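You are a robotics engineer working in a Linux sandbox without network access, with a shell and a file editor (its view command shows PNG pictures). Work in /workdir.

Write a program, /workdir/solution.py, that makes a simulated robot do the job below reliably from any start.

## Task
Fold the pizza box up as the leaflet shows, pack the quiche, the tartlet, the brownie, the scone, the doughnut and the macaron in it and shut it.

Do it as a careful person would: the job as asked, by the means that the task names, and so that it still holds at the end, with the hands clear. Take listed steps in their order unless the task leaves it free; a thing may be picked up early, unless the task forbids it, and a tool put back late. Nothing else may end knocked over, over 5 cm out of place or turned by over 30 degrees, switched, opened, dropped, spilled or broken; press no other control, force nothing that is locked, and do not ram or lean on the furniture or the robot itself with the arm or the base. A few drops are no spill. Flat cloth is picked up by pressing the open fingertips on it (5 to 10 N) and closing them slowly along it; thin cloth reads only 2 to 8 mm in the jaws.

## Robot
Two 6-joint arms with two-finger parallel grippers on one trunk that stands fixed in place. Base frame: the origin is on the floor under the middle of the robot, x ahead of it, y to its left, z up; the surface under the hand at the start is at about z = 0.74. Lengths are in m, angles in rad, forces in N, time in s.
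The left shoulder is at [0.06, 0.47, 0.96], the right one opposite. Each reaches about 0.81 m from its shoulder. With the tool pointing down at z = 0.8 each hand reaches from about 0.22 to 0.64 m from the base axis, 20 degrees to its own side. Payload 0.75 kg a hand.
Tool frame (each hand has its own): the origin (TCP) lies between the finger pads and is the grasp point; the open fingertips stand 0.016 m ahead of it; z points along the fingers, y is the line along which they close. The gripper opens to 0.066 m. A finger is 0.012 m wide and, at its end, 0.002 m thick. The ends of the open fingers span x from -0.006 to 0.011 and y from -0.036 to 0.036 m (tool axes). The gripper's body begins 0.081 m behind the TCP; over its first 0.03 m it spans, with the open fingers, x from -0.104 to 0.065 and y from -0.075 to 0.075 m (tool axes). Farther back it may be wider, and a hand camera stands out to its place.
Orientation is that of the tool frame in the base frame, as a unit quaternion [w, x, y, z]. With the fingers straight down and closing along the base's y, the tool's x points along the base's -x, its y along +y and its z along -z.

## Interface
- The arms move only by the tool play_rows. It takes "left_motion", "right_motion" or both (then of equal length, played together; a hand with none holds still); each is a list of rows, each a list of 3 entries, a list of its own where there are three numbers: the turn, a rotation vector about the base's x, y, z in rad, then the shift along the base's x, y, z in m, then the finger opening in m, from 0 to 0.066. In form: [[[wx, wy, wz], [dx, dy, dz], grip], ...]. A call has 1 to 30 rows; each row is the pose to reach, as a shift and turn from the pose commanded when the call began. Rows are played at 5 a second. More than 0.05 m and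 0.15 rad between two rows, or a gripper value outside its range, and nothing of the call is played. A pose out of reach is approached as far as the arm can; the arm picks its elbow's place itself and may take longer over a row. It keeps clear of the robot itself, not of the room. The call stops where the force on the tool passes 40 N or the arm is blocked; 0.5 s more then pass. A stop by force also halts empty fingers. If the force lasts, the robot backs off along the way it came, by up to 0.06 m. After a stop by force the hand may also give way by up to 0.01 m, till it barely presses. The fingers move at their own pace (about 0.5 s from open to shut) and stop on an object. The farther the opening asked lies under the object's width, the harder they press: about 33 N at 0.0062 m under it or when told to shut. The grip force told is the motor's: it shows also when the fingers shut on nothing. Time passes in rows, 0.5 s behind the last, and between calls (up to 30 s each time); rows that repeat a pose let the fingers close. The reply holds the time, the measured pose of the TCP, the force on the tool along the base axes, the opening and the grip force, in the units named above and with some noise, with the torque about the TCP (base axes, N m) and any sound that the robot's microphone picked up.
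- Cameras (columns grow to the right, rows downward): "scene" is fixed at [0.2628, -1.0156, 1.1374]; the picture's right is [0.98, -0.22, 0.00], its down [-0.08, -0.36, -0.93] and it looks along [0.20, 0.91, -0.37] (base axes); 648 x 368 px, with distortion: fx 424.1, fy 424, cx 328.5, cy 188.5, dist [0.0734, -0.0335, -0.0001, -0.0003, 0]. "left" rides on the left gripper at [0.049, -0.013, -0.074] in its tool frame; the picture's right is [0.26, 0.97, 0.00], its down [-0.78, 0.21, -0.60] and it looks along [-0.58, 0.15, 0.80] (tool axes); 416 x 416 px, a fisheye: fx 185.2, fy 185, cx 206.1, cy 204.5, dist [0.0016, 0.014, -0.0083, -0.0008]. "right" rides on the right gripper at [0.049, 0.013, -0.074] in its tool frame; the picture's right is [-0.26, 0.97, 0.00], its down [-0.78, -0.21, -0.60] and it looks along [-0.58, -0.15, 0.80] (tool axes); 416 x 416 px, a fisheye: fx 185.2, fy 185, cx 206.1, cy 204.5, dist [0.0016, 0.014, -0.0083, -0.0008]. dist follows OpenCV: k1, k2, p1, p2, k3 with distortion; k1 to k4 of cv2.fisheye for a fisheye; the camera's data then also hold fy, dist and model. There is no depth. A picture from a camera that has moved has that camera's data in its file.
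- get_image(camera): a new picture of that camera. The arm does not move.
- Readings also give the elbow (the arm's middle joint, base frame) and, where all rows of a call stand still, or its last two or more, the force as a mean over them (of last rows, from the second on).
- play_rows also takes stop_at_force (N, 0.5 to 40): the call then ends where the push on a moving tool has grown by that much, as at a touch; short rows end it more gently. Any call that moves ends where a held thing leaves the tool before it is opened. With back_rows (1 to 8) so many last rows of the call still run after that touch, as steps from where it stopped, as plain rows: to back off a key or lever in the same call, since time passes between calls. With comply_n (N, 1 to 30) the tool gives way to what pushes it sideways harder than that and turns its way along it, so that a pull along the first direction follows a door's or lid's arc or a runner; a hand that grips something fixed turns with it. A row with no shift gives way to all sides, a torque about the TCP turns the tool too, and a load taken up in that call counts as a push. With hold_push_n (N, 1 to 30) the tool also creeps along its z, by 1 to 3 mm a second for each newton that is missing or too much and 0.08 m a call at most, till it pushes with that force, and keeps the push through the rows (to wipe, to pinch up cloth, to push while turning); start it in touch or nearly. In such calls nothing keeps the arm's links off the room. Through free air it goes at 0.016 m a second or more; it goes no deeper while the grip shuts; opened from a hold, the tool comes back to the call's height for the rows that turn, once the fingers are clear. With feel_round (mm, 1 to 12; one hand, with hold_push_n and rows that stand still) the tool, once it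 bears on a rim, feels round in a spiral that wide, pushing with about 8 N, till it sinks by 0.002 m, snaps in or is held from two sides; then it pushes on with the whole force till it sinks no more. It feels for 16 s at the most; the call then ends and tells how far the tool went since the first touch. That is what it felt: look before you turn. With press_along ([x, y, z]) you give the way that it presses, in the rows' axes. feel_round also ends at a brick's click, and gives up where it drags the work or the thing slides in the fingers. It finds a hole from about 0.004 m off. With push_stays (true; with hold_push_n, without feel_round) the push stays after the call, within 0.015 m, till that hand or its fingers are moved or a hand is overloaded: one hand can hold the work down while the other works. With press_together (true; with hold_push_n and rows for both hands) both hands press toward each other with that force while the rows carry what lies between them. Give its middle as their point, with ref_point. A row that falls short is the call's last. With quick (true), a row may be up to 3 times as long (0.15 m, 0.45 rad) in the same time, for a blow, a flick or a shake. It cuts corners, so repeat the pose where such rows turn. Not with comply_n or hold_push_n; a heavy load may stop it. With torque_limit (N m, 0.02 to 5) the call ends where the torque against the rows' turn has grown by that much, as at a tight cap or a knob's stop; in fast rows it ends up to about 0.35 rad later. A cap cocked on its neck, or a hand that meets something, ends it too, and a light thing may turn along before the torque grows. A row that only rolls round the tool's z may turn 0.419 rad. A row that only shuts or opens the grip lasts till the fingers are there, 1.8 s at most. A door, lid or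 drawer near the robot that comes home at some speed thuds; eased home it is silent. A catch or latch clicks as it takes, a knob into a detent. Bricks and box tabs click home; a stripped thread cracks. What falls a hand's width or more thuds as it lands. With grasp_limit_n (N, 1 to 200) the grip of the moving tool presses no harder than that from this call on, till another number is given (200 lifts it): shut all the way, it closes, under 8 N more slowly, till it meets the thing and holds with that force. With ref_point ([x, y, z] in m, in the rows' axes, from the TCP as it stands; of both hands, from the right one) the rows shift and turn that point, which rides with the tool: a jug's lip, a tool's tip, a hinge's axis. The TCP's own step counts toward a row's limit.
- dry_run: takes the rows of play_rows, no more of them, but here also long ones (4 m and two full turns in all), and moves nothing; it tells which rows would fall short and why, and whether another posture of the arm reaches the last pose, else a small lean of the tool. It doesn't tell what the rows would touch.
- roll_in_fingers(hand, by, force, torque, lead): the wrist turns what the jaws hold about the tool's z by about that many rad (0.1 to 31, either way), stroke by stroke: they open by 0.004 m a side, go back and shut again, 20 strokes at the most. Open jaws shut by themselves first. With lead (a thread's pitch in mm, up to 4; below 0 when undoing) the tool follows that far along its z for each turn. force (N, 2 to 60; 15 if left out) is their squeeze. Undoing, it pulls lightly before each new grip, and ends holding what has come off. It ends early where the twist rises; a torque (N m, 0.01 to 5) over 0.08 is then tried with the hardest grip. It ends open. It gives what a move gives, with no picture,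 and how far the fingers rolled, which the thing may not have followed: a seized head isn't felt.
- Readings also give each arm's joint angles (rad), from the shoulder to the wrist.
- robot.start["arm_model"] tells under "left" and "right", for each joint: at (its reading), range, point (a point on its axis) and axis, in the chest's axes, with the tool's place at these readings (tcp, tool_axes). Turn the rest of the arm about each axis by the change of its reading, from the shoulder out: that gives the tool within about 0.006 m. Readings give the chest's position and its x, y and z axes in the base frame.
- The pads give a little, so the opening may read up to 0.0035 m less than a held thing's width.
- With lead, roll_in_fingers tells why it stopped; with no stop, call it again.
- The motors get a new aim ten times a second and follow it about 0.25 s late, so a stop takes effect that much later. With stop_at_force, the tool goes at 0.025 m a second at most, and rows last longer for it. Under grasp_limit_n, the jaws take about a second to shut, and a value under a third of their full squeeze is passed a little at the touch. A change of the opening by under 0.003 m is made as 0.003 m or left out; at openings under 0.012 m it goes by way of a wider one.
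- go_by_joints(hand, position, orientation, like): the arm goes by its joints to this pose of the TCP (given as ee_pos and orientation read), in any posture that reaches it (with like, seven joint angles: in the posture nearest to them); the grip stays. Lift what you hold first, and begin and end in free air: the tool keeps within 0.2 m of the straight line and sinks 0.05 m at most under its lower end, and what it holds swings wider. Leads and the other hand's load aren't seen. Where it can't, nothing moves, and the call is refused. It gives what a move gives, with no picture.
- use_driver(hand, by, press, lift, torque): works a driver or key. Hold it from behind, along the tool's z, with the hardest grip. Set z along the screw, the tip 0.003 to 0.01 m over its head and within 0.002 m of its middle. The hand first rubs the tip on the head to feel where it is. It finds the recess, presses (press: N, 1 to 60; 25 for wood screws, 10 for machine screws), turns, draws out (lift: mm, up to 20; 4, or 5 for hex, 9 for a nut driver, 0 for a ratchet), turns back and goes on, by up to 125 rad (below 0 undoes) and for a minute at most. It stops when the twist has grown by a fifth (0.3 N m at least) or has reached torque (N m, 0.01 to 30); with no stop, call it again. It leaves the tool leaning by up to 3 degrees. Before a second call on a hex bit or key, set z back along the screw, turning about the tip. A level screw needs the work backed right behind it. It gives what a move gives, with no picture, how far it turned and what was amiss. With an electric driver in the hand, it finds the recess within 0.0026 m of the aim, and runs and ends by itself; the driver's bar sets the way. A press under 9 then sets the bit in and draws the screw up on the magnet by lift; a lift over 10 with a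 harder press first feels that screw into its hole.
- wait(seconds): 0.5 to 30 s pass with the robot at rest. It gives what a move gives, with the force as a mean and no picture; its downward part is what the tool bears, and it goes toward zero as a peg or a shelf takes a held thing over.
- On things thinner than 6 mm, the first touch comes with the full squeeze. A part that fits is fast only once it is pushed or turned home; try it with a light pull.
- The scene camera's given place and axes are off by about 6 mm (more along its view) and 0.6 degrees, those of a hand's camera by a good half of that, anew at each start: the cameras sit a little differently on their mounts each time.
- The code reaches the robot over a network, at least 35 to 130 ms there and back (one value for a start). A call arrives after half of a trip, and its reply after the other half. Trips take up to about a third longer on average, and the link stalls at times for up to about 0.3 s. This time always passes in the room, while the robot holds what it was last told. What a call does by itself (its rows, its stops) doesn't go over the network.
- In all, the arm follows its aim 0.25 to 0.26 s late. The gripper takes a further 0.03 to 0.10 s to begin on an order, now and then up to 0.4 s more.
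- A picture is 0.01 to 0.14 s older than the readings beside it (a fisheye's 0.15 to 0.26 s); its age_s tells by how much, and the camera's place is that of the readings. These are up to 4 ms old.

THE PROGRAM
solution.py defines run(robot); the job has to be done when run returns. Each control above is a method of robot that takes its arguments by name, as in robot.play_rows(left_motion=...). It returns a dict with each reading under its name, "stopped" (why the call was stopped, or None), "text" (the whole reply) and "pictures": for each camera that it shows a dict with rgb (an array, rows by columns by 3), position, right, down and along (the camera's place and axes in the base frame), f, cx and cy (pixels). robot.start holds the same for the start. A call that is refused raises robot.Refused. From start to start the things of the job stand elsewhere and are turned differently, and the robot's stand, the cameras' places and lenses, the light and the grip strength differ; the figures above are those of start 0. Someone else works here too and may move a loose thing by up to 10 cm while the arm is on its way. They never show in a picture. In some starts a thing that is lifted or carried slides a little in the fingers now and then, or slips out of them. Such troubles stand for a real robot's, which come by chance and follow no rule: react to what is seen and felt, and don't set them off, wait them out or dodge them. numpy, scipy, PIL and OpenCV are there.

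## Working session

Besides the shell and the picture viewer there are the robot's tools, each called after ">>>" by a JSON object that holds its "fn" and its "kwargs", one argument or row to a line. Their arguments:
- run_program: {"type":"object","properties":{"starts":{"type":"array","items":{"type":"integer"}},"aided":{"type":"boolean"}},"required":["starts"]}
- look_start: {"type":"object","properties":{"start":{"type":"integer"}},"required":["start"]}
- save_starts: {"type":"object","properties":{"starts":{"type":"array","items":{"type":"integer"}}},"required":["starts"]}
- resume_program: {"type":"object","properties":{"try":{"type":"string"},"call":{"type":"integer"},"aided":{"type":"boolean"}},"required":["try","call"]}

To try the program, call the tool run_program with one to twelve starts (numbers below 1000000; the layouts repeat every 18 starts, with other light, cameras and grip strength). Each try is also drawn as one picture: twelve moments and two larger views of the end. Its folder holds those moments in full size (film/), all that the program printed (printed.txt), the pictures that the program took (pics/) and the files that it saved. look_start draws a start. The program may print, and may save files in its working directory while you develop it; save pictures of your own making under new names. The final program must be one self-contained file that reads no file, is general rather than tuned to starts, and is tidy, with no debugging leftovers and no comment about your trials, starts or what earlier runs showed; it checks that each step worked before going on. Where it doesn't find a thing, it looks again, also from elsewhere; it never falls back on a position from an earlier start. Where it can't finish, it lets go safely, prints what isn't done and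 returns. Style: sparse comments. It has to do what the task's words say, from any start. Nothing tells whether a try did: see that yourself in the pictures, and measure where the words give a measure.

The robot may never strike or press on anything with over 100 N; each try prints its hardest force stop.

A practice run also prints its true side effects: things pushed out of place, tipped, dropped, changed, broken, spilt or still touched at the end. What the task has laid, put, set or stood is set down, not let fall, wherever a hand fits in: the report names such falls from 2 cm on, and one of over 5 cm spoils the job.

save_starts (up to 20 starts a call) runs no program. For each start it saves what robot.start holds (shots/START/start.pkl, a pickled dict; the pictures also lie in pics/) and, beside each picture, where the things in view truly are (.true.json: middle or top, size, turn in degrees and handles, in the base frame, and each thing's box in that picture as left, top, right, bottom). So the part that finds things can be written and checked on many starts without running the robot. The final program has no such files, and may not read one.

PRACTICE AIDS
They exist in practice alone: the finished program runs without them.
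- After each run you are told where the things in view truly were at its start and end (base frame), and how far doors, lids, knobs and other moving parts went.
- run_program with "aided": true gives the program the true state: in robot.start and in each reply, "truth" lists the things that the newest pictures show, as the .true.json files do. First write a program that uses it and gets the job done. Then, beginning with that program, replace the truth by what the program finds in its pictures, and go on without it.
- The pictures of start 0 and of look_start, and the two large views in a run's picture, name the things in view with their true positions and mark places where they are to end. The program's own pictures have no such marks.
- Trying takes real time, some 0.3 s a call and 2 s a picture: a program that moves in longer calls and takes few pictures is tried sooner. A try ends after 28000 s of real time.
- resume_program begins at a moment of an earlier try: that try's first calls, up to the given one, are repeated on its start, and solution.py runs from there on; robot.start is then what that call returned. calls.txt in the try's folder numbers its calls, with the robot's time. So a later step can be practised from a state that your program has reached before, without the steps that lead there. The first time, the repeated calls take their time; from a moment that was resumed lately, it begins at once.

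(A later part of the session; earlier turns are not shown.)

View /workdir/runs/124_start21/film.png

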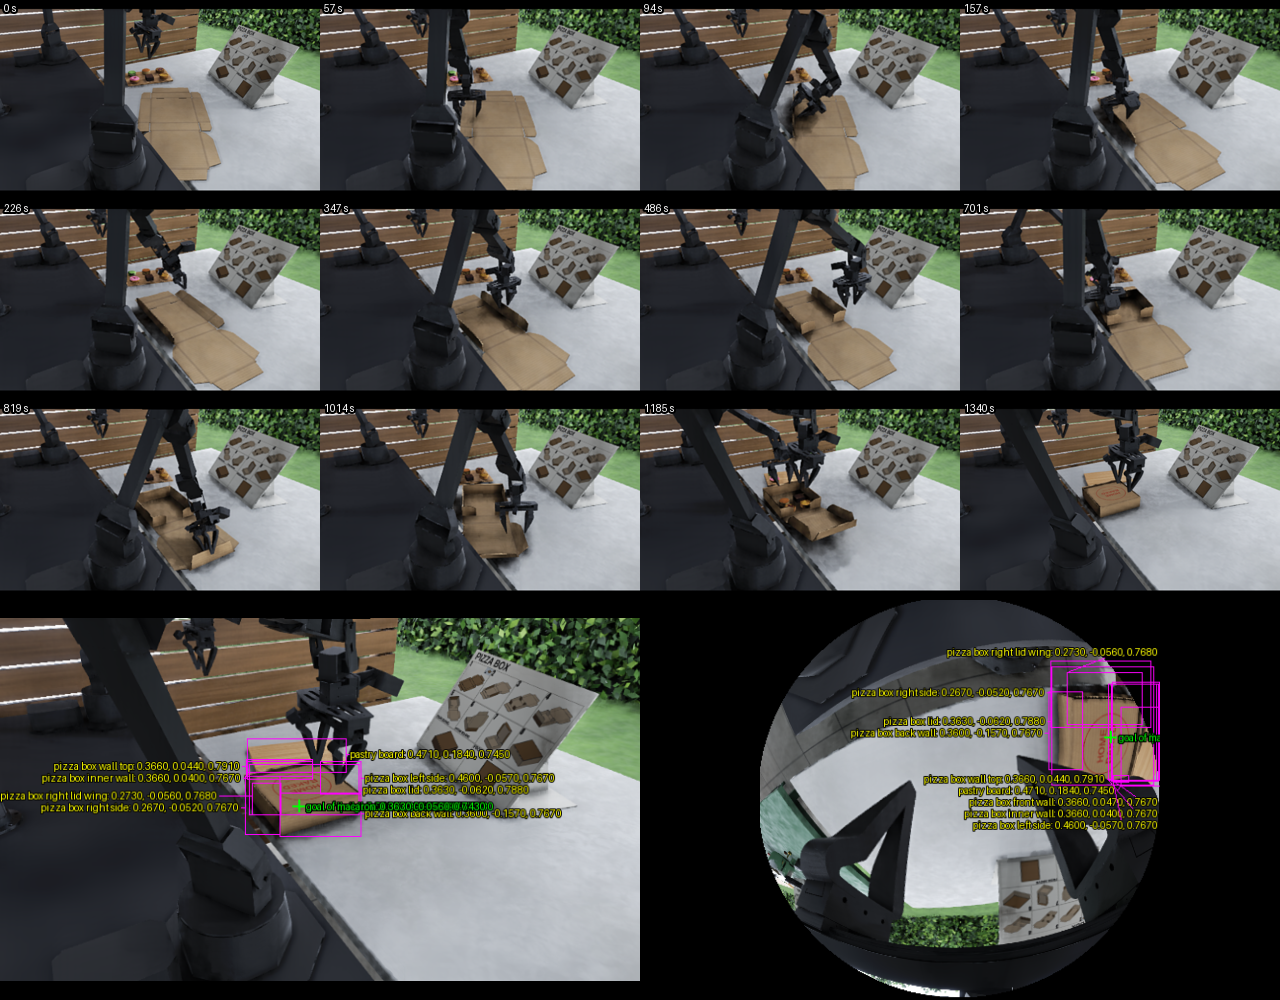

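```bash
cd /workdir && cat fin.py && cat src/main.py src/run.py && cat src/job.py
```

```text
#!/usr/bin/env python3
import py_compile,re
src=''.join(open(f'/workdir/src/{n}.py').read() for n in ['base','model','track','food','arm','work','fold','pack','job','run'])
src=''.join(l for l in src.splitlines(True) if not l.rstrip().endswith('#dev'))
open('/workdir/solution.py','w').write(src)
py_compile.compile('/workdir/solution.py',doraise=True)
print(len(src.splitlines()),'lines')


def job(robot):
    B = begin(robot, Job)
    print('LEFT', B.work()[:1])


def run(robot):
    left = Job(robot).work()
    print('Not done: ' + ', '.join(left) if left else 'The box is folded, packed and shut.')


ROLLING = 0.365, 0.385, -0.14, 0.17, -0.15
WALL_SHAPES = [((front, top, inner), (0.15, 0.15, 0.15 if inner > 0.1 else 0.05)) for front in (0, 0.35, 0.7, 1.05)
               for top, inner in ((0, 0), (0.38, 0.02), (0.75, 0.05), (0.89, 0.41), (1.06, 0.84))] + [((1.57, 1.4, 1.74), (0.15,) * 3)]
# The back wall's and the lid's angles, the upper fingertip's distance from their crease, the hand's tilt and its opening.
SWEEP = [(0.3, 0.2, 0.165, 1.05, 0), (1.0, 0.2, 0.15, 1.05, 0), (1.1, 0.2, 0.06, 1.1, 0), (1.25, 0.2, 0.005, 1.15, 0),
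         (1.55, 0.2, 0.005, 1.2, 0), (1.57, 0.35, 0.056, 1.15, OPEN), (1.57, 0.93, 0.06, 0.78, OPEN), (1.57, 1.13, 0.06, 0.65, OPEN)]
LID_SHAPES = [((1.53, 1.64, 1.49), (0.03,) * 3), ((1.52, 1.47, 1.52), (0.05,) * 3)]
LID_SHAPES += [((back, lid, 1.05), (0.15,) * 3) for back, lid in product((0.3, 0.65, 1.0), (0, 0.3, 0.6, 0.9))]
LID_SHAPES += [((1.35, lid, flap), (0.12, 0.15, 0.15)) for lid, flap in product((0.75, 1.1), (0.55, 1.05))]


class Job(Packer):
    def __init__(self, robot):
        super().__init__(robot)
        self.touch_ups, self.catches = dict.fromkeys(HINGES, 0), dict.fromkeys(HINGES, 0)

    def fold(self, name, want, hold=0):
        flat = Fold(self, name, 'right', 1, 0, 0).flat
        self.park('left')
        how = self.choose(product(['right'], (-1, 1), PITCHES, SPOTS[name.strip('+-')]),
                          lambda *k: Fold(self, name, *k).path(want),
                          lambda hand, c, pitch, s: abs(pitch) * (8 if flat else 0.7) + 3 * abs(s),
                          skip=[n for n in NAMES if name in lineage(n)], width=0.04)
        effort = 2.5 * (self.catches[name] % 3) * (self.world.angles[name] < 0.1)
        self.catches[name] += flat
        Fold(self, name, *how).bend(want, hold, effort)

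    def side(self, name):
        self.put(*((0.402, 0.42) if name == 'side-' else (0.37, 0.41)), -0.21, 0.23)
        self.fold(name, 2.53 + 0.06 * self.touch_ups[name], 3)
        self.touch_ups[name] += self.angle(name) > 1.2

    def ear(self, name):
        self.put(0.385, 0.4, -0.21, 0.23)

        def at(hand, *k):
            return ear_pose(self.world, name, *k)

        def path(*k):
            return [at(*k, first, 0.045)[0]] + [at(*k, angle)[0] for angle in (first, 1.5, 3)]

        first = min(0, self.world.angles[name]) - 0.3
        for hand in HANDS:
            self.park(hand)
        how = self.choose(product(['right'], (-1, 1), PITCHES, (0, 0.15, -0.15, 0.3, -0.3)), path,
                          lambda hand, c, pitch, roll: 0.8 * abs(pitch) + 1.5 * abs(roll),
                          skip=[name, 'side' + name[-1]], width=0.04)
        hand = how[0]
        self.pin(OTHER[hand], [(0, 0.04), (0, 0.07)] if name[0] == 'b' else [(0, 0.19), (-0.05, 0.19), (0.05, 0.19)], path(*how))
        self.travel(hand, *at(*how, first, 0.045))
        self.look(hand)
        self.move(hand, *at(*how, first), exact=0.003)
        self.expect(name, 1.57)
        for angles in np.split(np.linspace(first + 0.1, 3, 24), 3):
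            self.play(hand, *zip(*[at(*how, a) for a in angles]), grasp_limit_n=15)
            tell(self, f'ear {np.degrees(angles[-1]):.0f}', hand)  #dev
            if self.miss(hand) > 0.014:
                raise Trouble('the ear is in the way')
        poses, widths = zip(*[at(*how, a, 0, True) for a in np.r_[np.linspace(3, 1.2, 14)[1:], 1.2]],
                            at(*how, 1.2, 0.02, True), at(*how, 1.2, 0.05))
        self.play(hand, poses, (self.arm[hand].grip,) + widths[:-1], free=True)
        self.lift_off(OTHER[hand])
        self.glance(hand)

    def work_wall(self, plan, s=-0.06):
        """Hold a side upright as a stop for the front wall, and bring the left hand to the second state of the plan."""
        def states():
            return plan(*[self.world.angles[n] for n in WALL])

        def path(hand, c, pitch):
            return [straddle(self.world.crease('front', s), c, pitch, state)[0] for state in states()[::2]]

        for hand in HANDS:
            self.park(hand)
        _, c, pitch = how = self.choose(product(['left'], (-1, 1), np.arange(-0.6, 0.61, 0.1)), path, lambda *k: abs(k[2]), margin=-1)
        self.take_side(['side-'], [], (-0.04, -0.055), path(*how))
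        self.play('right', [raised(self.arm['right'].goal, 0.001)] * 2, grasp_limit_n=200)
        self.travel('left', *straddle(self.world.crease('front', s), c, pitch, states()[0])[:2])
        self.look('left')
        at = partial(straddle, self.world.crease('front', s), c, pitch)
        self.move('left', *at(states()[1])[:2], exact=0.002)
        return at, states()[1:]

    def follow(self, at, states, firm):
        """Take the left hand's fingertips through these states."""
        for a, b in zip(states, states[1:]):
            self.play('left', *zip(*[at(a + t * (b - a)) for t in (1 / 3, 2 / 3, 1)]), firm=firm, grasp_limit_n=200)
            tell(self, f'step (w{at(b)[1] * 1e3:.0f})', 'left')  #dev
            if self.miss('left') > 0.018:
                raise Trouble('the card does not give way')

    def raise_front(self):
        """Tip the box up by its side, so that a fingertip gets under the flat front wall."""
        self.put(0.365, 0.385, -0.165, 0.23, -0.15)
        at, states = self.work_wall(raising)
        T = self.arm['right'].goal
        self.play('right', [T, raised(T, 0.01), raised(T, 0.02)])
        tell(self, 'tipped', HANDS)  #dev
        self.follow(at, states[:2], 0)
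        self.play('right', [raised(T, 0.01), T, T])
        tell(self, 'down', HANDS)  #dev
        for name, angle, spread in zip(WALL, (0.9, 0.6, 0.05), (0.3, 0.3, 0.1)):
            self.expect(name, angle, spread)
        with suppress(Trouble):
            self.follow(at, states[1:-8], 0)
            self.follow(at, states[1:][-9:], 0.5)
            self.take(self.robot.wait(seconds=6))
        away = (-0.028, 0.058), (-0.02, 0.07), (-0.005, 0.078), (0.012, 0.082), (0.03, 0.085), (0.05, 0.09)
        self.play('left', [at(jaws(vec(*p), 0.3))[0] for p in away], free=True)
        self.leave_side()

    def roll_in(self):
        self.put(*ROLLING)
        at, states = self.work_wall(rolling)
        self.expect('front', 0.9)
        self.follow(at, states, 0.6)
        self.pinch_wall(at)
        self.unsure = {}
        for name, angle, spread in zip(WALL, (1.55, 1.3, 1.85), (0.04, 0.2, 0.2)):
            self.world.set_angle(name, angle, spread)
        self.leave_side()
        self.seat_tabs()
        self.park('right')
        if self.clicks() < 2:
            self.play('left', *zip(*[at(state)[:2] for state in states[::-1]]))
        self.lift_off('left', 0.06)

    def seat_tabs(self):
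        """While the left hand holds the wall shut, the right one presses with its fingertips' edge across the top."""
        def path(hand, c, lean, pitch):
            R = rx(lean) @ ry(pitch) @ rz(-0.8) @ aim(-EZ, c * EY)
            return [self.world.box @ held(R, vec(0.077, 0.0945, z)) for z in (0.09, 0.064, 0.055)]

        how = self.choose(product(['right'], (-1, 1), (0.45, 0.6), (0.3, 0.45)), path,
                          lambda hand, c, lean, pitch: 2 * lean - pitch, margin=0.015, width=0, skip=NAMES)
        self.travel('right', path(*how)[0], 0.0)
        self.look('right')
        self.move('right', path(*how)[1], exact=0.0015)
        self.bear_down('right', path(*how)[2], 12)
        tell(self, 'on wall', 'right')  #dev
        top, low = self.arm['right'].goal, raised(self.arm['left'].pose, -0.003)
        # The pads' friction holds the inner wall up, so they drag down, twist and ease.
        for force, twist, squeeze in ((18, 0, 12), (26, 0.12, 12), (26, 0.12, 5)):
            if self.clicks() < 2:
                self.play('right', [top] * 2, loads=wrench(top, -force * EZ))
                poses = [low @ frame(ry(k * twist * np.sign(low[0, 0]))) for k in (0, 1, 0, 1, 0)]
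                self.play('left', poses, 0.0, wrench(low, -12 * EZ), grasp_limit_n=squeeze)
                tell(self, f'drag {force}', HANDS)  #dev
        self.play('left', [self.arm['left'].pose] * 3, 0.03)
        self.play('right', [top] * 3, loads=wrench(top, -28 * EZ))
        tell(self, 'home', HANDS)  #dev
        self.lift_off('right', 0.04)

    def pinch_wall(self, at):
        """Shut the left hand on the rolled wall; rocking it helps the tabs over the base."""
        def pose(tilt, w):
            return at(jaws(vec(0.0015 + 0.03 * max(0, -tilt), 0.022), tilt, w=w))[0]

        arm, widths = self.arm['left'], np.repeat([0.022, 0.016, 0.008], 2)
        for _ in range(3):
            self.play('left', [pose(tilt, 0.026) for tilt in (0.05, -0.03, -0.12, -0.12)], 0.026, firm=0.3, grasp_limit_n=200)
            self.play('left', [pose(-0.12, max(w, 0.013)) for w in widths], widths)
            tell(self, 'closed', 'left')  #dev
            for tilt in (-0.06, 0, 0.06, 0.12, 0.18, 0.24):
                if arm.width > 0.0093:
                    self.play('left', [pose(tilt, arm.width)] * 3, 0.0)
                    tell(self, f'rock {tilt}', 'left')  #dev
            if 0.006 < arm.width <= 0.0093:
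                break
        if not 0.006 < arm.width < 0.012:
            raise Trouble('the inner wall does not close')
        self.play('left', [pose(0, arm.width)] * 4, 0.0, grasp_limit_n=12)
        tell(self, 'light', 'left')  #dev

    def hold_wall(self, force, leans=(0.6,)):
        """Press the left hand's open fingertips on the top of the front wall."""
        def path(hand, lean):
            return [self.world.box @ standing(rx(-lean) @ aim(-EZ, EY), vec(0, 0.098, z)) for z in (0.09, 0.061, 0.0525)]

        self.park('right')
        how = self.choose(product(['left'], leans), path, lambda hand, lean: lean, margin=0.018, skip=NAMES)
        self.travel('left', path(*how)[0], OPEN)
        self.look('left')
        self.move('left', path(*how)[1], exact=0.0015)
        self.bear_down('left', path(*how)[2], 10)
        self.play('left', [self.arm['left'].goal] * 2, loads=wrench(self.arm['left'].goal, -force * EZ))
        tell(self, 'on wall', 'left')  #dev

    def press_home(self):
        if not self.put(*ROLLING):
            self.hold_wall(28, (0.3, 0.4, 0.5, 0.6))
            self.lift_off('left', 0.06)

    def clicks(self):
        return ' '.join(self.sounds).count('click')

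    def read(self, names, shapes, odds, spots, views=()):
        """Tell a chain of creases' shape from behind and from before."""
        views = list(views)
        for hand in HANDS:
            self.clear(hand)
        for hand, spot in zip(('right', 'left'), spots):
            self.travel(hand, self.vantages([hand], apply(self.world.box, spot))[0][1], OPEN)
            views.append(self.calibrate(self.picture(hand)))
        self.world.loosen(0.01, 0.04)
        score = self.world.fit_shapes(views, names, shapes, odds)
        print('  shapes', *[k for i, k in enumerate(self.world.leads['shapes']) if i == 0 or np.abs(np.subtract(k, self.world.leads['shapes'][0])[1:]).max() > 7][:2])  #dev
        looked(self, views[-1], [(score, self.world.expected)], ())  #dev
        if score < 0.5:
            raise Trouble(f'the {names[0]} wall is not made out')
        self.unsure = {}

    def wall_locked(self):
        def odds(front, top, inner):
            rests = min(front, top, inner) > -0.2 and (top + inner > 2.8 if front > 1.3 else top + inner < 2.3)
            return 20 * (front > 1.3 and self.clicks() >= 2) - 1000 * (not rests)

        self.read(WALL, WALL_SHAPES, odds, [(0, 0.08, 0.03), (0, 0.06, 0.03)])
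        if self.angle('front') < 1.4:
            self.sounds = []
        return self.clicks() >= 2

    def front_wall(self):
        self.touch_ups['front'] += self.angle('front') > 1.4
        if self.angle('front') > 1.4 and self.touch_ups['front'] % 2 == 0:
            self.press_home()
        elif self.angle('top', 'inner') > 0.3:
            self.roll_in()
        else:
            self.raise_front()

    def wing(self, name):
        self.put(*((0.41, 0.425, -0.13, 0.15) if name == 'wing-' else (0.39, 0.42, -0.09, 0.15, -0.5)))
        self.fold(name, 3.1)
        self.touch_ups[name] += 0.5 * (self.angle(name) > 1.35)

    def flap(self, name):
        self.put(0.375, 0.425, -0.14, 0.15)
        self.fold(name, 1.92 + 0.1 * self.touch_ups[name])
        self.touch_ups[name] += self.angle(name) > 0.7

    def over_lid(self, c, pitch, point, roll, w=0.0):
        return finger(self.world.crease('back'), c, pitch, *point, roll, w)

    def lift_lid(self):
        """Crease the back wall by lifting the lid at its flap, so that a finger fits under it."""
        def at(hand, c, pitch, shape=None, out=0.0):
            back, lid, flap = [self.world.angles[n] for n in LID]
            back, lid = (back, lid) if shape is None else shape
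            return self.over_lid(c, pitch, on_flap(back, lid, flap, 0.018 + out, 0), back + lid + flap - np.pi / 2)

        self.put(*PACKING)
        self.hold_wall(12)
        top, end = (1.05, 0.25), (0.22, 0.05)
        how = self.choose(product(['right'], (-1, 1), PITCHES), lambda *k: [at(*k, out=0.05), at(*k), at(*k, top), at(*k, end)],
                          lambda hand, c, pitch: abs(pitch), margin=-1)
        self.travel('right', at(*how, out=0.05), 0.04)
        self.look('right')
        self.move('right', at(*how), exact=0.003)
        self.play('right', [self.arm['right'].goal] * 7, 0.0, grasp_limit_n=12)
        tell(self, 'gripped', 'right')  #dev
        if self.arm['right'].width < 0.001:
            raise Trouble('the flap is not held')
        shapes = np.vstack([np.linspace([self.world.angles[n] for n in LID[:2]], top, 15)[1:], np.linspace(top, end, 10)[1:]])
        poses, away = [at(*how, shape) for shape in shapes], [at(*how, end, out) for out in (0, 0, 0, 0.02, 0.04, 0.06)]
        self.expect('back', 0.25, 0.2)
        self.expect('lid', 0, 0.1)
        self.play('right', poses)
        tell(self, 'lifted', 'right')  #dev
        self.play('right', away, 0.04, free=True)
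        self.lift_off('left')
        self.glance('right')

    def swing_lid(self):
        """Sweep the lid up from behind and stand the back wall, till the right hand's fingers hold both."""
        def at(hand, c, pitch, stage, out=0.0):
            back, lid, r, tilt, w = stage
            return self.over_lid(c, pitch, np.maximum(on_lid(back, lid, r + out, 0.001), (-1, 0.005)), -tilt, w), w

        back, lid = [self.world.angles[n] for n in LID[:2]]
        if back + lid < 1.3:
            first = back - 0.15, lid, 0.178, np.interp(back + lid, [0.35, 0.65], [0.88, 1.05]), 0
            stages = [first] + [stage for stage in SWEEP if stage[0] + stage[1] > back + lid or stage[2] < 0.1]
        else:
            first = np.clip(back - 0.4, 0.3, 0.9), 0.2, 0.005, 0.95, 0
            stages = [first] + SWEEP[3:]
        how = self.choose(product(['right'], (-1, 1), PITCHES), lambda *k: [at(*k, stage)[0] for stage in stages],
                          lambda hand, c, pitch: 2 * abs(pitch), margin=-1)
        T = at(*how, first)[0]
        far, near = [at(*how, first, out)[0] if back + lid < 1.3 else backed(T, out - 0.02) for out in (0.07, 0.037)]
        self.travel('right', raised(far, 0.03), 0.0)
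        self.move('right', near, exact=0.003)
        self.move('right', T)
        for a, b in zip(stages, stages[1:]):
            if b is stages[-1]:
                T = self.arm['left'].goal
                self.play('left', [raised(T, 0.003)] + line(T, frame(p=(0, 0.06, 0.06)) @ T), free=True)
            self.play('right', *zip(*[at(*how, stage) for stage in np.linspace(a, b, 9)[1:]]), firm=0.5)
            tell(self, f'lid {np.degrees(b[0]):.0f} {np.degrees(b[1]):.0f}', 'right')  #dev
            if self.miss('right') > 0.018:
                raise Trouble('the lid is stuck')
        self.world.set_angle('back', 1.55, 0.05)
        self.world.set_angle('lid', max(1.05, back + lid - 1.5), 0.08)

    def reach_lid(self):
        """Bring the left hand over the lid's front edge; tells its poses by the state of its fingertips."""
        def path(hand, c, pitch):
            return [straddle(self.world.crease('back'), c, pitch, state)[0] for state in states]

        states = pressing(0.9), tucking(1.25, self.world.angles['flap'] - 0.2), tucking(1.37, 1.95), pressing(1.6)
        _, c, pitch = self.choose(product(['left'], (-1, 1), PITCHES), path, lambda hand, c, pitch: abs(pitch), margin=-1)

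        def at(state):
            return straddle(self.world.crease('back'), c, pitch, state)

        self.travel('left', *at(jaws(vec(-0.228, 0.15), -0.65))[:2])
        shown, met = self.world.tally(self.look('left'))
        print('  lid edges', met['lid'] + met['flap'], shown['lid'] + shown['flap'])  #dev
        if self.world.angles['back'] < 1.35 or met['lid'] + met['flap'] < 0.25 * (shown['lid'] + shown['flap']):
            raise Trouble('the lid is not where it should be')
        T, w, _ = at(pressing(self.world.angles['lid'] - 0.15))
        self.play('left', through([self.arm['left'].goal, raised(self.arm['left'].goal, 0.06), raised(T, 0.025), T]), w, free=True)
        return at

    def tuck(self, at):
        """Take the lid over from the right hand with the left, and guide the flap in behind the front wall."""
        flap = self.world.angles['flap']
        self.move('left', *at(tucking(1.25, flap - 0.2))[:2], step=0.01, exact=0.002)
        tell(self, 'on lid', HANDS)  #dev
        self.follow(at, [tucking(1.25, a, push=(a - flap) / (1.9 - flap)) for a in np.linspace(flap, 1.9, 4)], 0.5)
        for name, angle, spread in zip(LID, (1.55, 1.27, 1.85), (0.05, 0.05, 0.1)):
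            self.world.set_angle(name, angle, spread)
        self.look('left')
        self.follow(at, [tucking(1.25, 1.9), tucking(1.31, 1.95), tucking(1.37, 1.95), tucking(1.42, 1.9, 0.018, 0.6)], 0.5)
        self.follow(at, [tucking(1.42, 1.9, 0.018, 0.6), pressing(1.42)], 0)
        self.world.set_angle('lid', 1.43, 0.05)
        self.expect('flap', 1.35, 0.4)
        self.look('left')
        if self.world.angles['flap'] < 1.3:
            raise Trouble('the flap is outside')

    def shut(self):
        ajar = self.angle('back', 'lid') > 2.85
        if not ajar:
            if self.angle('back', 'lid') < 0.1:
                return self.lift_lid()
            if self.angle('flap') < 0.55:
                raise Trouble('the flap has opened out too far to be tucked in')
            if self.angle('back', 'lid') < 1.6:
                self.put(*PACKING)
            if self.angle('back', 'lid') < 2.6:
                self.hold_wall(12)
        try:
            if not ajar:
                self.swing_lid()
            at = self.reach_lid()
            if not ajar:
                self.tuck(at)
            self.follow(at, [pressing(lid, force) for lid, force in ((1.42, 2), (1.52, 4), (1.61, 7))], 0)
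            self.take(self.robot.wait(seconds=15))
        except Trouble as trouble:
            print(f'shutting the lid: {trouble}')
        self.leave_lid()

    def leave_lid(self):
        """Take both hands out of the lid's way, so that it shows whether it stays shut."""
        self.unsure = {}
        for name, angle in zip(LID, LID_SHAPES[0][0]):
            self.world.set_angle(name, angle, 0.05)
        with suppress(Trouble):
            self.move('right', backed(raised(self.arm['right'].goal, 0.01), 0.08))
        with suppress(Trouble):
            self.move('left', raised(self.arm['left'].goal, 0.1), step=0.01)
        self.travel('right', frame(p=(0, -0.1, 0.03)) @ PARKED['right'])
        self.park('left')
        self.take(self.robot.wait(seconds=15))

    def lid_shut(self):
        def odds(back, lid, flap):
            return 10 * (back + lid > 3.05)

        if self.angle('back', 'lid') > 1.3:
            views = [self.picture('scene')]
            self.world.fit_shapes(views, LID, LID_SHAPES, odds)
            middle = apply(inv(self.world.box) @ self.world.frames()['lid'], vec(*np.mean(PANELS['lid'][3], 0), 0))
            self.read(LID, LID_SHAPES, odds, [middle, (0, 0.09, 0.05)], views)
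        return self.angle('back', 'lid') > 3.05

    def begin(self):
        pictures = self.robot.start['pictures']
        self.discover([self.view(pictures[c], c) for c in ('scene', 'right', 'left')])

    def steps(self):
        """Each step's name, its test, its action and the tries that it is given."""
        def crease(name, least, action):
            return f'folding the {name}', lambda: self.angle(name) > least - 0.04 * self.touch_ups[name], partial(action, name), 16

        return [('finding the box', lambda: self.board is not None, self.begin, 3),
                *[crease(name, 1.48, self.side) for name in SIDES],
                *[crease(name, 1.42, self.ear) for name in EARS],
                ('locking the front wall', self.wall_locked, self.front_wall, 10),
                crease('flap', 0.96, self.flap),
                *[crease(name, 1.48, self.wing) for name in ('wing-', 'wing+')],
                ('folding the back wall', lambda: self.angle('back', 'lid') > 0.14, self.lift_lid, 6),
                *[(f'packing the {name}', partial(self.packed, name), partial(self.pack, name), 5) for name in PASTRIES],
                ('shutting the lid', self.lid_shut, self.shut, 5)]

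    def work(self):
        """Go through the steps till one can't be done; tells which are left."""
        left = list(dropwhile(lambda step: self.attempt(*step), self.steps()))
        for action, hand in product((self.clear, self.park), HANDS):
            with suppress(Trouble, self.robot.Refused):
                action(hand)
        return [what for what, *_ in left]
```

```bash
cd /workdir && cat src/work.py src/pack.py
```

```text
PARKED = {h: frame(aim(-EZ, -EX), (0.28, -s * 0.33, 0.98)) for h, s in SIGN.items()}
PITCHES = np.arange(-0.6, 0.61, 0.15)
CORNER = 0.0049 * EX
SPANS = 0, 0.05, 0.13


def leaning(hand, point, tilt, spin=0.0):
    """Tool axes that lean away from the shoulder, with the jaws level and the camera underneath."""
    out = rz(spin) @ unit((point - SHOULDER[hand]) * [1, 1, 0])
    return aim(out * np.sin(tilt) - EZ * np.cos(tilt), -out)


def standing(R, point):
    """The tool pose that has the low edge of its fingertips at `point`."""
    return held(R, point, TIP - CORNER * np.clip(8 * R[2, 0], -1, 1))


def crowding(hand, busy, margin=0.04):
    """A penalty on a hand's pose for being near the poses `busy` of the other."""
    others = np.vstack([balls(OTHER[hand], T, OPEN) for T in busy])
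    return lambda T: 30 * max(0, margin - gap(balls(hand, T, 0), others))


class Worker(Body):
    """Looking, choosing postures, holding and shifting the box, and trying again."""

    def __init__(self, robot):
        super().__init__(robot)
        self.unsure, self.food, self.placed = {}, {}, {}
        self.board, self.slack, self.held, self.unsettled = None, 1.0, None, None

    def calibrate(self, view):
        if view.hand != 'scene':
            self.world.arrive(view.hand, view.q)
            arm = self.arm[view.hand]
            if min(arm.width, arm.grip) > 0.03 and arm.squeeze < 2:
                self.world.see_fingers(view, arm.width)
        return view

    def study(self, view, spans=SPANS):
        """Fit the box to a picture, also allowing that it has been moved; false if it isn't seen."""
        world = self.world
        self.calibrate(view)
        world.loosen()
        x, P = world.x, world.P
        best = 0.35, x, P, None
        tried = []  #dev
        for span in spans:
            world.x, world.P = x.copy(), P.copy()
            if span > 0.1:
                world.loosen(0.05, 0.2)
            score, settled = world.fit(view, self.unsure, span)
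            tried.append((score, world.expected))  #dev
            score -= 1.5 * span + 0.01 * max(0, world.surprise(x, P) - 8)
            best = max(best, (score, world.x, world.P, settled), key=lambda k: k[0])
            if best[0] > 0.6:
                break
        _, world.x, world.P, settled = best
        doubts = world.doubtful(view) - {*self.unsure, *WALL} if settled is not None and view.hand != 'scene' else ()
        if doubts:
            before, score = (world.x, world.P), world.agreement(view)
            world.x, world.P = world.x.copy(), world.P.copy()
            was = world.angles  #dev
            world.loosen(0.01, 0.02)
            if world.fit(view, {n: (world.angles[n], 0.3) for n in doubts})[0] < score + 0.05:
                world.x, world.P = before
            print('  doubts', {n: (round(np.degrees(was[n])), round(np.degrees(world.angles[n]))) for n in doubts})  #dev
        looked(self, view, tried, settled)  #dev
        self.unsure = {n: guess for n, guess in self.unsure.items() if n not in (settled or ())}
        return settled is not None

    def look(self, hand):
        """Check that the box is where the move was planned for."""
        before, view = self.world.get('box'), self.picture(hand)
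        pinned = self.held or self.arm[OTHER[hand]].load.any()
        if not self.study(view, SPANS[:1] if pinned else SPANS):
            raise Trouble('the box is not seen')
        if np.abs((self.world.get('box') - before) * (1, 1, 0.12)).max() > 0.025:
            raise Trouble('the box has moved')
        return view

    def glance(self, hand):
        """See what a move has done to the box."""
        self.world.loosen(0.01, 0.04)
        if not self.study(self.picture(hand)):
            self.survey()

    def expect(self, name, angle, spread=0.3):
        self.unsure[name] = angle, spread
        self.world.set_angle(name, angle, 0.01)

    def vantages(self, hands, point, distance=0.15, lean=0.5):
        """Poses to look at a point from, the easiest first."""
        poses = [(h, held(leaning(h, point, tilt, spin), point, distance * EZ), abs(tilt - lean) + 0.3 * abs(spin))
                 for h, tilt, spin in product(hands, (0.2, 0.55, 0.9), (0, -0.8, 0.8))]
        rated = [(self.cost(h, [T], margin=0.04, tips=0) + bias, h, T) for h, T, bias in poses]
        return [(h, T) for cost, h, T in sorted(rated, key=lambda k: k[0]) if cost < 3]

    def survey(self):
        """Look at the box from one side after another, till it and the creases last worked on are known."""
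        frames, seen = self.world.frames(), False
        name = next(iter(self.unsure), 'base')
        point = apply(frames[name], vec(*np.mean(PANELS[name][3], 0), 0))
        for hand in HANDS:
            self.clear(hand)
        for k, (hand, T) in enumerate(self.vantages(HANDS, point)[:4]):
            self.park(OTHER[hand])
            self.travel(hand, T, OPEN)
            seen |= self.study(self.picture(hand))
            if seen and (k or not self.unsure):
                break
        if not seen:
            for hand in HANDS:
                self.park(hand)
            self.discover([self.picture(c) for c in ('scene', 'right', 'left')])
        self.unsure = {}

    def discover(self, views):
        """Find the box anywhere before the robot, and the board."""
        world = self.world
        world.forget(world.at['box'], (0.42, -0.18, 0), 0.1)
        world.forget(world.at['box'], world.locate(views, 0.24), (0.02, 0.02, 0.05))
        if sum(self.study(view, (0, 0.08)) for view in views) < 2:
            raise Trouble('the box is not found')
        self.board = find_board(world, views)
        self.obstruct()

    def obstruct(self, *leave):
        """List what the hands have to keep off, besides the box."""
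        self.food.update({name: (apply(self.world.box, point), 0.0) for name, point in self.placed.items()})
        ring = np.array([(np.cos(a), np.sin(a)) for a in np.arange(8) * np.pi / 4])
        beyond_box = frame(ry(np.pi / 2), (0.6, -0.3, TABLE + 0.1)), np.array([(.1, -.25), (.1, .25), (-.1, .25), (-.1, -.25)])
        self.fixtures = [beyond_box, (self.board if self.food else raised(self.board, 0.026), BOARD)]
        self.fixtures += [(frame(p=p + k * PASTRIES[n][1] * EZ), ring * 0.027)
                          for n, (p, _) in self.food.items() if n not in leave for k in (0.3, 1)]

    def angle(self, *names):
        """The sum of these creases' angles, as seen."""
        if set(names) & set(self.unsure):
            self.survey()
        return sum(self.world.angles[n] for n in names)

    def attempt(self, what, done, action, tries):
        self.slack = 1.0
        for k in range(tries + 1):
            try:
                if done():
                    return True
                if k < tries:
                    tell(self, f'== {what}')  #dev
                    action()
            except (Trouble, ValueError, self.robot.Refused) as trouble:
                print(f'{what}: {trouble}')
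                self.recover()
        return False

    def recover(self):
        for _ in range(2):
            try:
                return self.survey()
            except (Trouble, ValueError, self.robot.Refused) as trouble:
                print(f'looking again: {trouble}')

    def clear(self, hand):
        """Let go and draw back, if the hand is down at the work."""
        arm = self.arm[hand]
        T = arm.pose
        if hand == 'right' and self.held:
            self.leave_side()
        elif T[2, 3] < TABLE + 0.07 or self.room(hand, [T], arm.width) < 0.005:
            with suppress(Trouble):
                wider = arm.width + 0.015 * (arm.grip > 0 or arm.width > 0.001)
                self.play(hand, [raised(T, 0.004)] * 6, [arm.grip] * 3 + [wider] * 3)
            with suppress(Trouble):
                self.play(hand, through([T, backed(T, 0.06), frame(p=(0, -0.02 * SIGN[hand], 0.03)) @ backed(T, 0.06)]))

    def park(self, hand):
        if np.linalg.norm(self.arm[hand].pose[:3, 3] - PARKED[hand][:3, 3]) > 0.04:
            self.travel(hand, PARKED[hand])

    def choose(self, options, path, bias, margin=0.004, **room):
        """The option (a hand, and more) whose path is easiest and clearest."""
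        rated = []
        for option in sorted(options, key=lambda k: bias(*k)):
            if rated and bias(*option) > min(rated)[0]:
                break
            poses = path(*option)
            rated.append((self.cost(option[0], poses, margin=margin, **room) + bias(*option), len(rated), option, poses))
        cost, _, option, poses = min(rated)
        print('  chose', *[np.round(k, 2) if not isinstance(k, str) else k for k in option], f'cost {cost:.2f} strain {strain(option[0], poses):.2f}')  #dev
        if strain(option[0], poses) > 1.3:
            self.slack *= 0.5
            raise Trouble('out of reach')
        return option

    def bear_down(self, hand, T, force):
        self.play(hand, [T] * 4, loads=[wrench(T, -f * EZ) for f in np.linspace(2, force, 4)])
        arm = self.arm[hand]
        higher = apply(arm.pose, TIP)[2] - apply(T, TIP)[2]
        if abs(higher) > 0.003: print(f'  touch {higher * 1e3:.0f}')  #dev
        if higher < -0.012:
            raise Trouble('nothing is under the fingertips')
        if higher < -0.002:
            self.play(hand, [raised(T, max(higher, -0.008))] * 2, loads=wrench(T, -force * EZ))

    def lift_off(self, hand, height=0.08):
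        T = self.arm[hand].goal
        self.play(hand, [raised(T, 0.002)] + line(T, raised(T, height)), free=True)

    def pin(self, hand, spots, busy):
        """Hold the box down with a fingertip, away from the poses `busy` of the other hand."""
        def path(hand, spot, tilt):
            point = apply(self.world.box, (*spot, 0.001))
            T = standing(leaning(hand, point, tilt), point)
            return [raised(T, 0.06), raised(T, 0.006), T]

        crowded = crowding(hand, busy)
        how = self.choose(product([hand], spots, np.arange(0, 0.81, 0.1)), path, lambda *k: abs(k[2] - 0.3) + crowded(path(*k)[2]), width=0)
        self.travel(hand, path(*how)[0], 0.0)
        self.look(hand)
        self.move(hand, path(*how)[1], exact=0.002)
        self.bear_down(hand, path(*how)[2], 15)
        tell(self, 'pinned', hand)  #dev

    def board_edge(self, x, lane):
        """The board's least y within `lane` of x."""
        corners = apply(self.board, np.c_[BOARD, np.zeros(4)])
        rim = np.vstack([np.linspace(a, b, 20) for a, b in zip(corners, np.roll(corners, 1, 0))])
        return rim[np.abs(rim[:, 0] - x) < lane, 1].min(initial=1.0)

    def put(self, near, far, y, room, heading=0.0):
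        """See that the box is between two x, at y but `room` short of the board, and turned to `heading` if it has a wall to turn it by.

        Tells how often it was moved.
        """
        for moves in range(3):
            x0, y0, yaw = self.world.get('box')
            walls = [n for n in SIDES if self.angle(n) > 1.15]
            x, turn = np.clip(x0, near + 0.005, far - 0.005), heading if walls else yaw
            y1 = min(y, self.board_edge(x, (0.115 if len(walls) == 2 else 0.16) + 0.1 * abs(turn)) - room - 0.04 * abs(turn))
            if (np.abs([x0 - x, y0 - y1 - 0.002, yaw - turn]) < self.slack * vec(0.012, 0.017, 0.1)).all():
                return moves
            stops = [(x0, min(y0, y1), yaw), (x, min(y0, y1), turn), (x, y1, turn)]
            boxes = [frame(rz(a), (x, y, TABLE + CARD / 2)) for x, y, a in stops]
            self.park('left')
            self.pull(walls, boxes) if walls else self.drag(boxes)
            self.world.forget(self.world.at['box'], stops[-1], (0.02, 0.02, 0.1))
            tell(self, f'put at {np.round(stops[-1], 3)}', 'right')  #dev
            self.glance('right')
        return 3

    def drag(self, boxes):
        """Slide the flat blank through these poses under a fingertip."""
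        self.pin('right', [(np.clip(0.36 - boxes[0][0, 3], -0.02, 0.04), 0)], [PARKED['left']])
        hold = inv(self.world.box) @ self.arm['right'].goal
        poses = through([box @ hold for box in [self.world.box] + boxes], 0.012)
        self.play('right', poses, loads=[wrench(T, -12 * EZ) for T in poses])
        self.lift_off('right')

    def pull(self, walls, boxes):
        """Slide the box through these poses by one of its side walls."""
        self.play('right', through(self.take_side(walls, boxes), 0.01, 0.04), free=True)
        self.leave_side()

    def take_side(self, walls, boxes, spots=(0,), busy=(PARKED['left'],)):
        """Grip a side wall from above; tells the tool's poses for the box as it lies and as in `boxes`."""
        def path(hand, wall, v, c, pitch):
            first, hold = [held(rx(pitch) @ aim(-EZ, c * EY), vec(u if wall == 'side+' else -u, v, 0.028))
                           for u in (0.0965 + 0.04 * np.cos(self.world.angles[wall]), 0.0965)]
            return [raised(self.world.box @ first, 0.05)] + [box @ hold for box in [self.world.box] + boxes]

        crowded = crowding('right', busy, 0.022)
        how = self.choose(product(['right'], walls, spots, (-1, 1), PITCHES), path,
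                          lambda *k: 1.5 * abs(k[4]) + 5 * abs(k[2]) + crowded(path(*k)[1]), margin=-1)
        self.travel('right', path(*how)[0], 0.04)
        self.look('right')
        poses = path(*how)[1:]
        self.play('right', [raised(path(*how)[0], -0.02), poses[0]], free=True)
        self.play('right', poses[:1] * 3, 0.0, grasp_limit_n=20)
        self.held = how[1], self.world.angles[how[1]]
        self.world.set_angle(how[1], 1.56, 0.02)
        self.world.loosen(0.004)
        return poses

    def leave_side(self):
        T, (wall, angle), self.held = self.arm['right'].goal, self.held, None
        self.world.set_angle(wall, angle, 0.05)
        self.play('right', [T] * 3 + line(T, raised(T, 0.07)), 0.04)


PACKING = 0.357, 0.372, -0.055, 0.12
PLACES = {name: vec(u, v) for name, (v, u) in zip(PASTRIES, product((-0.058, -0.005, 0.049), (0.036, -0.036)))}
CARRY = TABLE + 0.073


def grasp(point, heading, tilt):
    """The tool round a pastry that stands at `point`, with its fingers pointing down and toward `heading`."""
    out = rz(heading) @ EX
    R = aim(out * np.sin(tilt) - EZ * np.cos(tilt), -out)
    return held(R, point + 0.0115 * EZ, vec(0.003, 0, 0.011))


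def carried(T, point):
    return raised(T, CARRY - point[2])


class Packer(Worker):
    """Finding the pastries and setting them in the box with the left hand."""

    def floor(self, point):
        for T, shape, z in ((self.world.box, PANELS['base'][3], TABLE + CARD), (self.board, BOARD, BOARD_TOP)):
            if beyond(apply(inv(T), [point]), shape)[0] < 0:
                return z
        return TABLE

    def sight(self, view, name, near, span):
        """Note where a pastry stands, if this picture shows it within `span` of `near`."""
        self.food.pop(name, None)
        for span in (span, 0.0):
            score, near, turn = find_pastry(view, self.world.camera(view), name, vec(*near[:2], self.floor(near)), span,
                                            [point for point, _ in self.food.values()])
        spotted(self, name, (score, near, turn))  #dev
        if score > 0.7:
            self.food[name] = near, turn
        return name in self.food

    def find_food(self, names):
        """Look at the board, the box and the table round them, till these pastries are found."""
        board, box = self.board[:3, 3], self.world.box[:3, 3]
        points = [board, box, (board + box) / 2] + [board + 0.13 * rz(a) @ EX for a in (0, 1.57, 3.14)]
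        self.park('right')
        for point in points:
            for _, T in self.vantages(['left'], point, 0.21, 0.2)[:1]:
                self.travel('left', T, OPEN)
                view = self.calibrate(self.picture('left'))
                if point is board:
                    self.board = find_board(self.world, [view])
                if point is box:
                    self.study(view)
                names = [name for name in names if not self.sight(view, name, point, 0.12)]
                self.obstruct()
            if not names:
                return
        raise Trouble('not found: ' + ', '.join(names))

    def in_box(self, name):
        return apply(inv(self.world.box), self.food[name][0])[:2]

    def packed(self, name):
        if name not in self.food:
            self.find_food([n for n in PASTRIES if n not in self.food])
        self.obstruct()
        spot = self.in_box(name)
        if name != self.unsettled and np.linalg.norm(spot - self.place_for(name)) < 0.015 and np.abs(spot).max() < 0.07:
            self.placed[name] = vec(*spot, CARD / 2)
        return name in self.placed

    def place_for(self, name):
        """The pastry's place in the box, or the nearest that is free."""
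        places = np.array(list(product(np.linspace(-0.036, 0.036, 13), np.linspace(-0.062, 0.052, 39))))
        costs = np.linalg.norm(places - PLACES[name], axis=1)
        for other in set(self.food) - {name}:
            apart = np.linalg.norm((places - self.in_box(other)) * (0.85, 1), axis=1)
            costs += 20 * (PASTRIES[name][0] + PASTRIES[other][0] + 0.003 - apart).clip(0)
        return places[costs.argmin()]

    def pack(self, name):
        arm, wide = self.arm['left'], 2 * PASTRIES[name][0] + 0.009

        def place():
            return apply(self.world.box, (*self.place_for(name), CARD / 2))

        def setting(hand, spin, tilt):
            T = grasp(place(), self.world.get('box')[2] - np.pi / 2 + spin, tilt)
            return [carried(T, place()), raised(T, 0.025), raised(T, 0.001)]

        def taking(hand, heading, tilt):
            point, turn = self.food[name]
            T = grasp(point, heading + wrap(4 * (turn - heading)) / 4 * (name == 'brownie'), tilt)
            return [carried(T, point), raised(T, 0.025), T]

        self.put(*PACKING)
        self.park('right')
        self.obstruct(name)
        tilts = np.arange(0, 0.76, 0.075)
        to = self.choose(product(['left'], (0, 0.15, 0.3), tilts), setting, lambda hand, spin, tilt: spin + 0.3 * tilt, width=wide, tips=0)
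        out = np.arctan2(*(self.food[name][0] - SHOULDER['left'])[1::-1])
        how = self.choose(product(['left'], out + np.arange(-1.2, 1.21, 0.3), tilts), taking,
                          lambda hand, heading, tilt: 0.3 * abs(heading - out) + 8 * (tilt - to[2])**2, tips=0)
        self.travel('left', taking(*how)[0], OPEN)
        point = self.food[name][0]
        if not self.sight(self.calibrate(self.picture('left')), name, point, 0.0) or np.linalg.norm(self.food[name][0] - point) > 0.025:
            raise Trouble('it has moved')
        (above, _, T), point = taking(*how), self.food.pop(name)[0]
        self.move('left', above)
        self.move('left', T, step=0.015, exact=0.002)
        self.play('left', [T] * 9, 0.0, grasp_limit_n=3.5)
        tell(self, 'gripped', 'left')  #dev
        try:
            self.unsettled = name
            self.carry(line(T, above, 0.012) + line(above, setting(*to)[0], 0.025))
            self.look('left')
            self.set_down(*setting(*to)[::2])
            self.unsettled = None
        except Trouble:
            for _ in range(3):
                with suppress(Trouble):
                    if arm.grip == 0:
                        self.set_down(above, T)
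            raise
        view = self.picture('left')
        self.study(view)
        self.sight(view, name, place(), 0.03)

    def carry(self, poses):
        if self.arm['left'].width > 0.03:
            self.play('left', poses, free=True, carrying=True)
        if self.arm['left'].width <= 0.03:
            raise Trouble('it has slipped from the fingers')

    def set_down(self, above, T):
        arm = self.arm['left']
        self.carry(through([arm.goal, raised(arm.goal, above[2, 3] - arm.goal[2, 3]), above], 0.02))
        self.carry(line(above, T, 0.012) + [T])
        tell(self, 'set', 'left')  #dev
        self.play('left', [T] * 4 + line(T, raised(above, 0.02), 0.015), min(OPEN, arm.width + 0.009), free=True)
```

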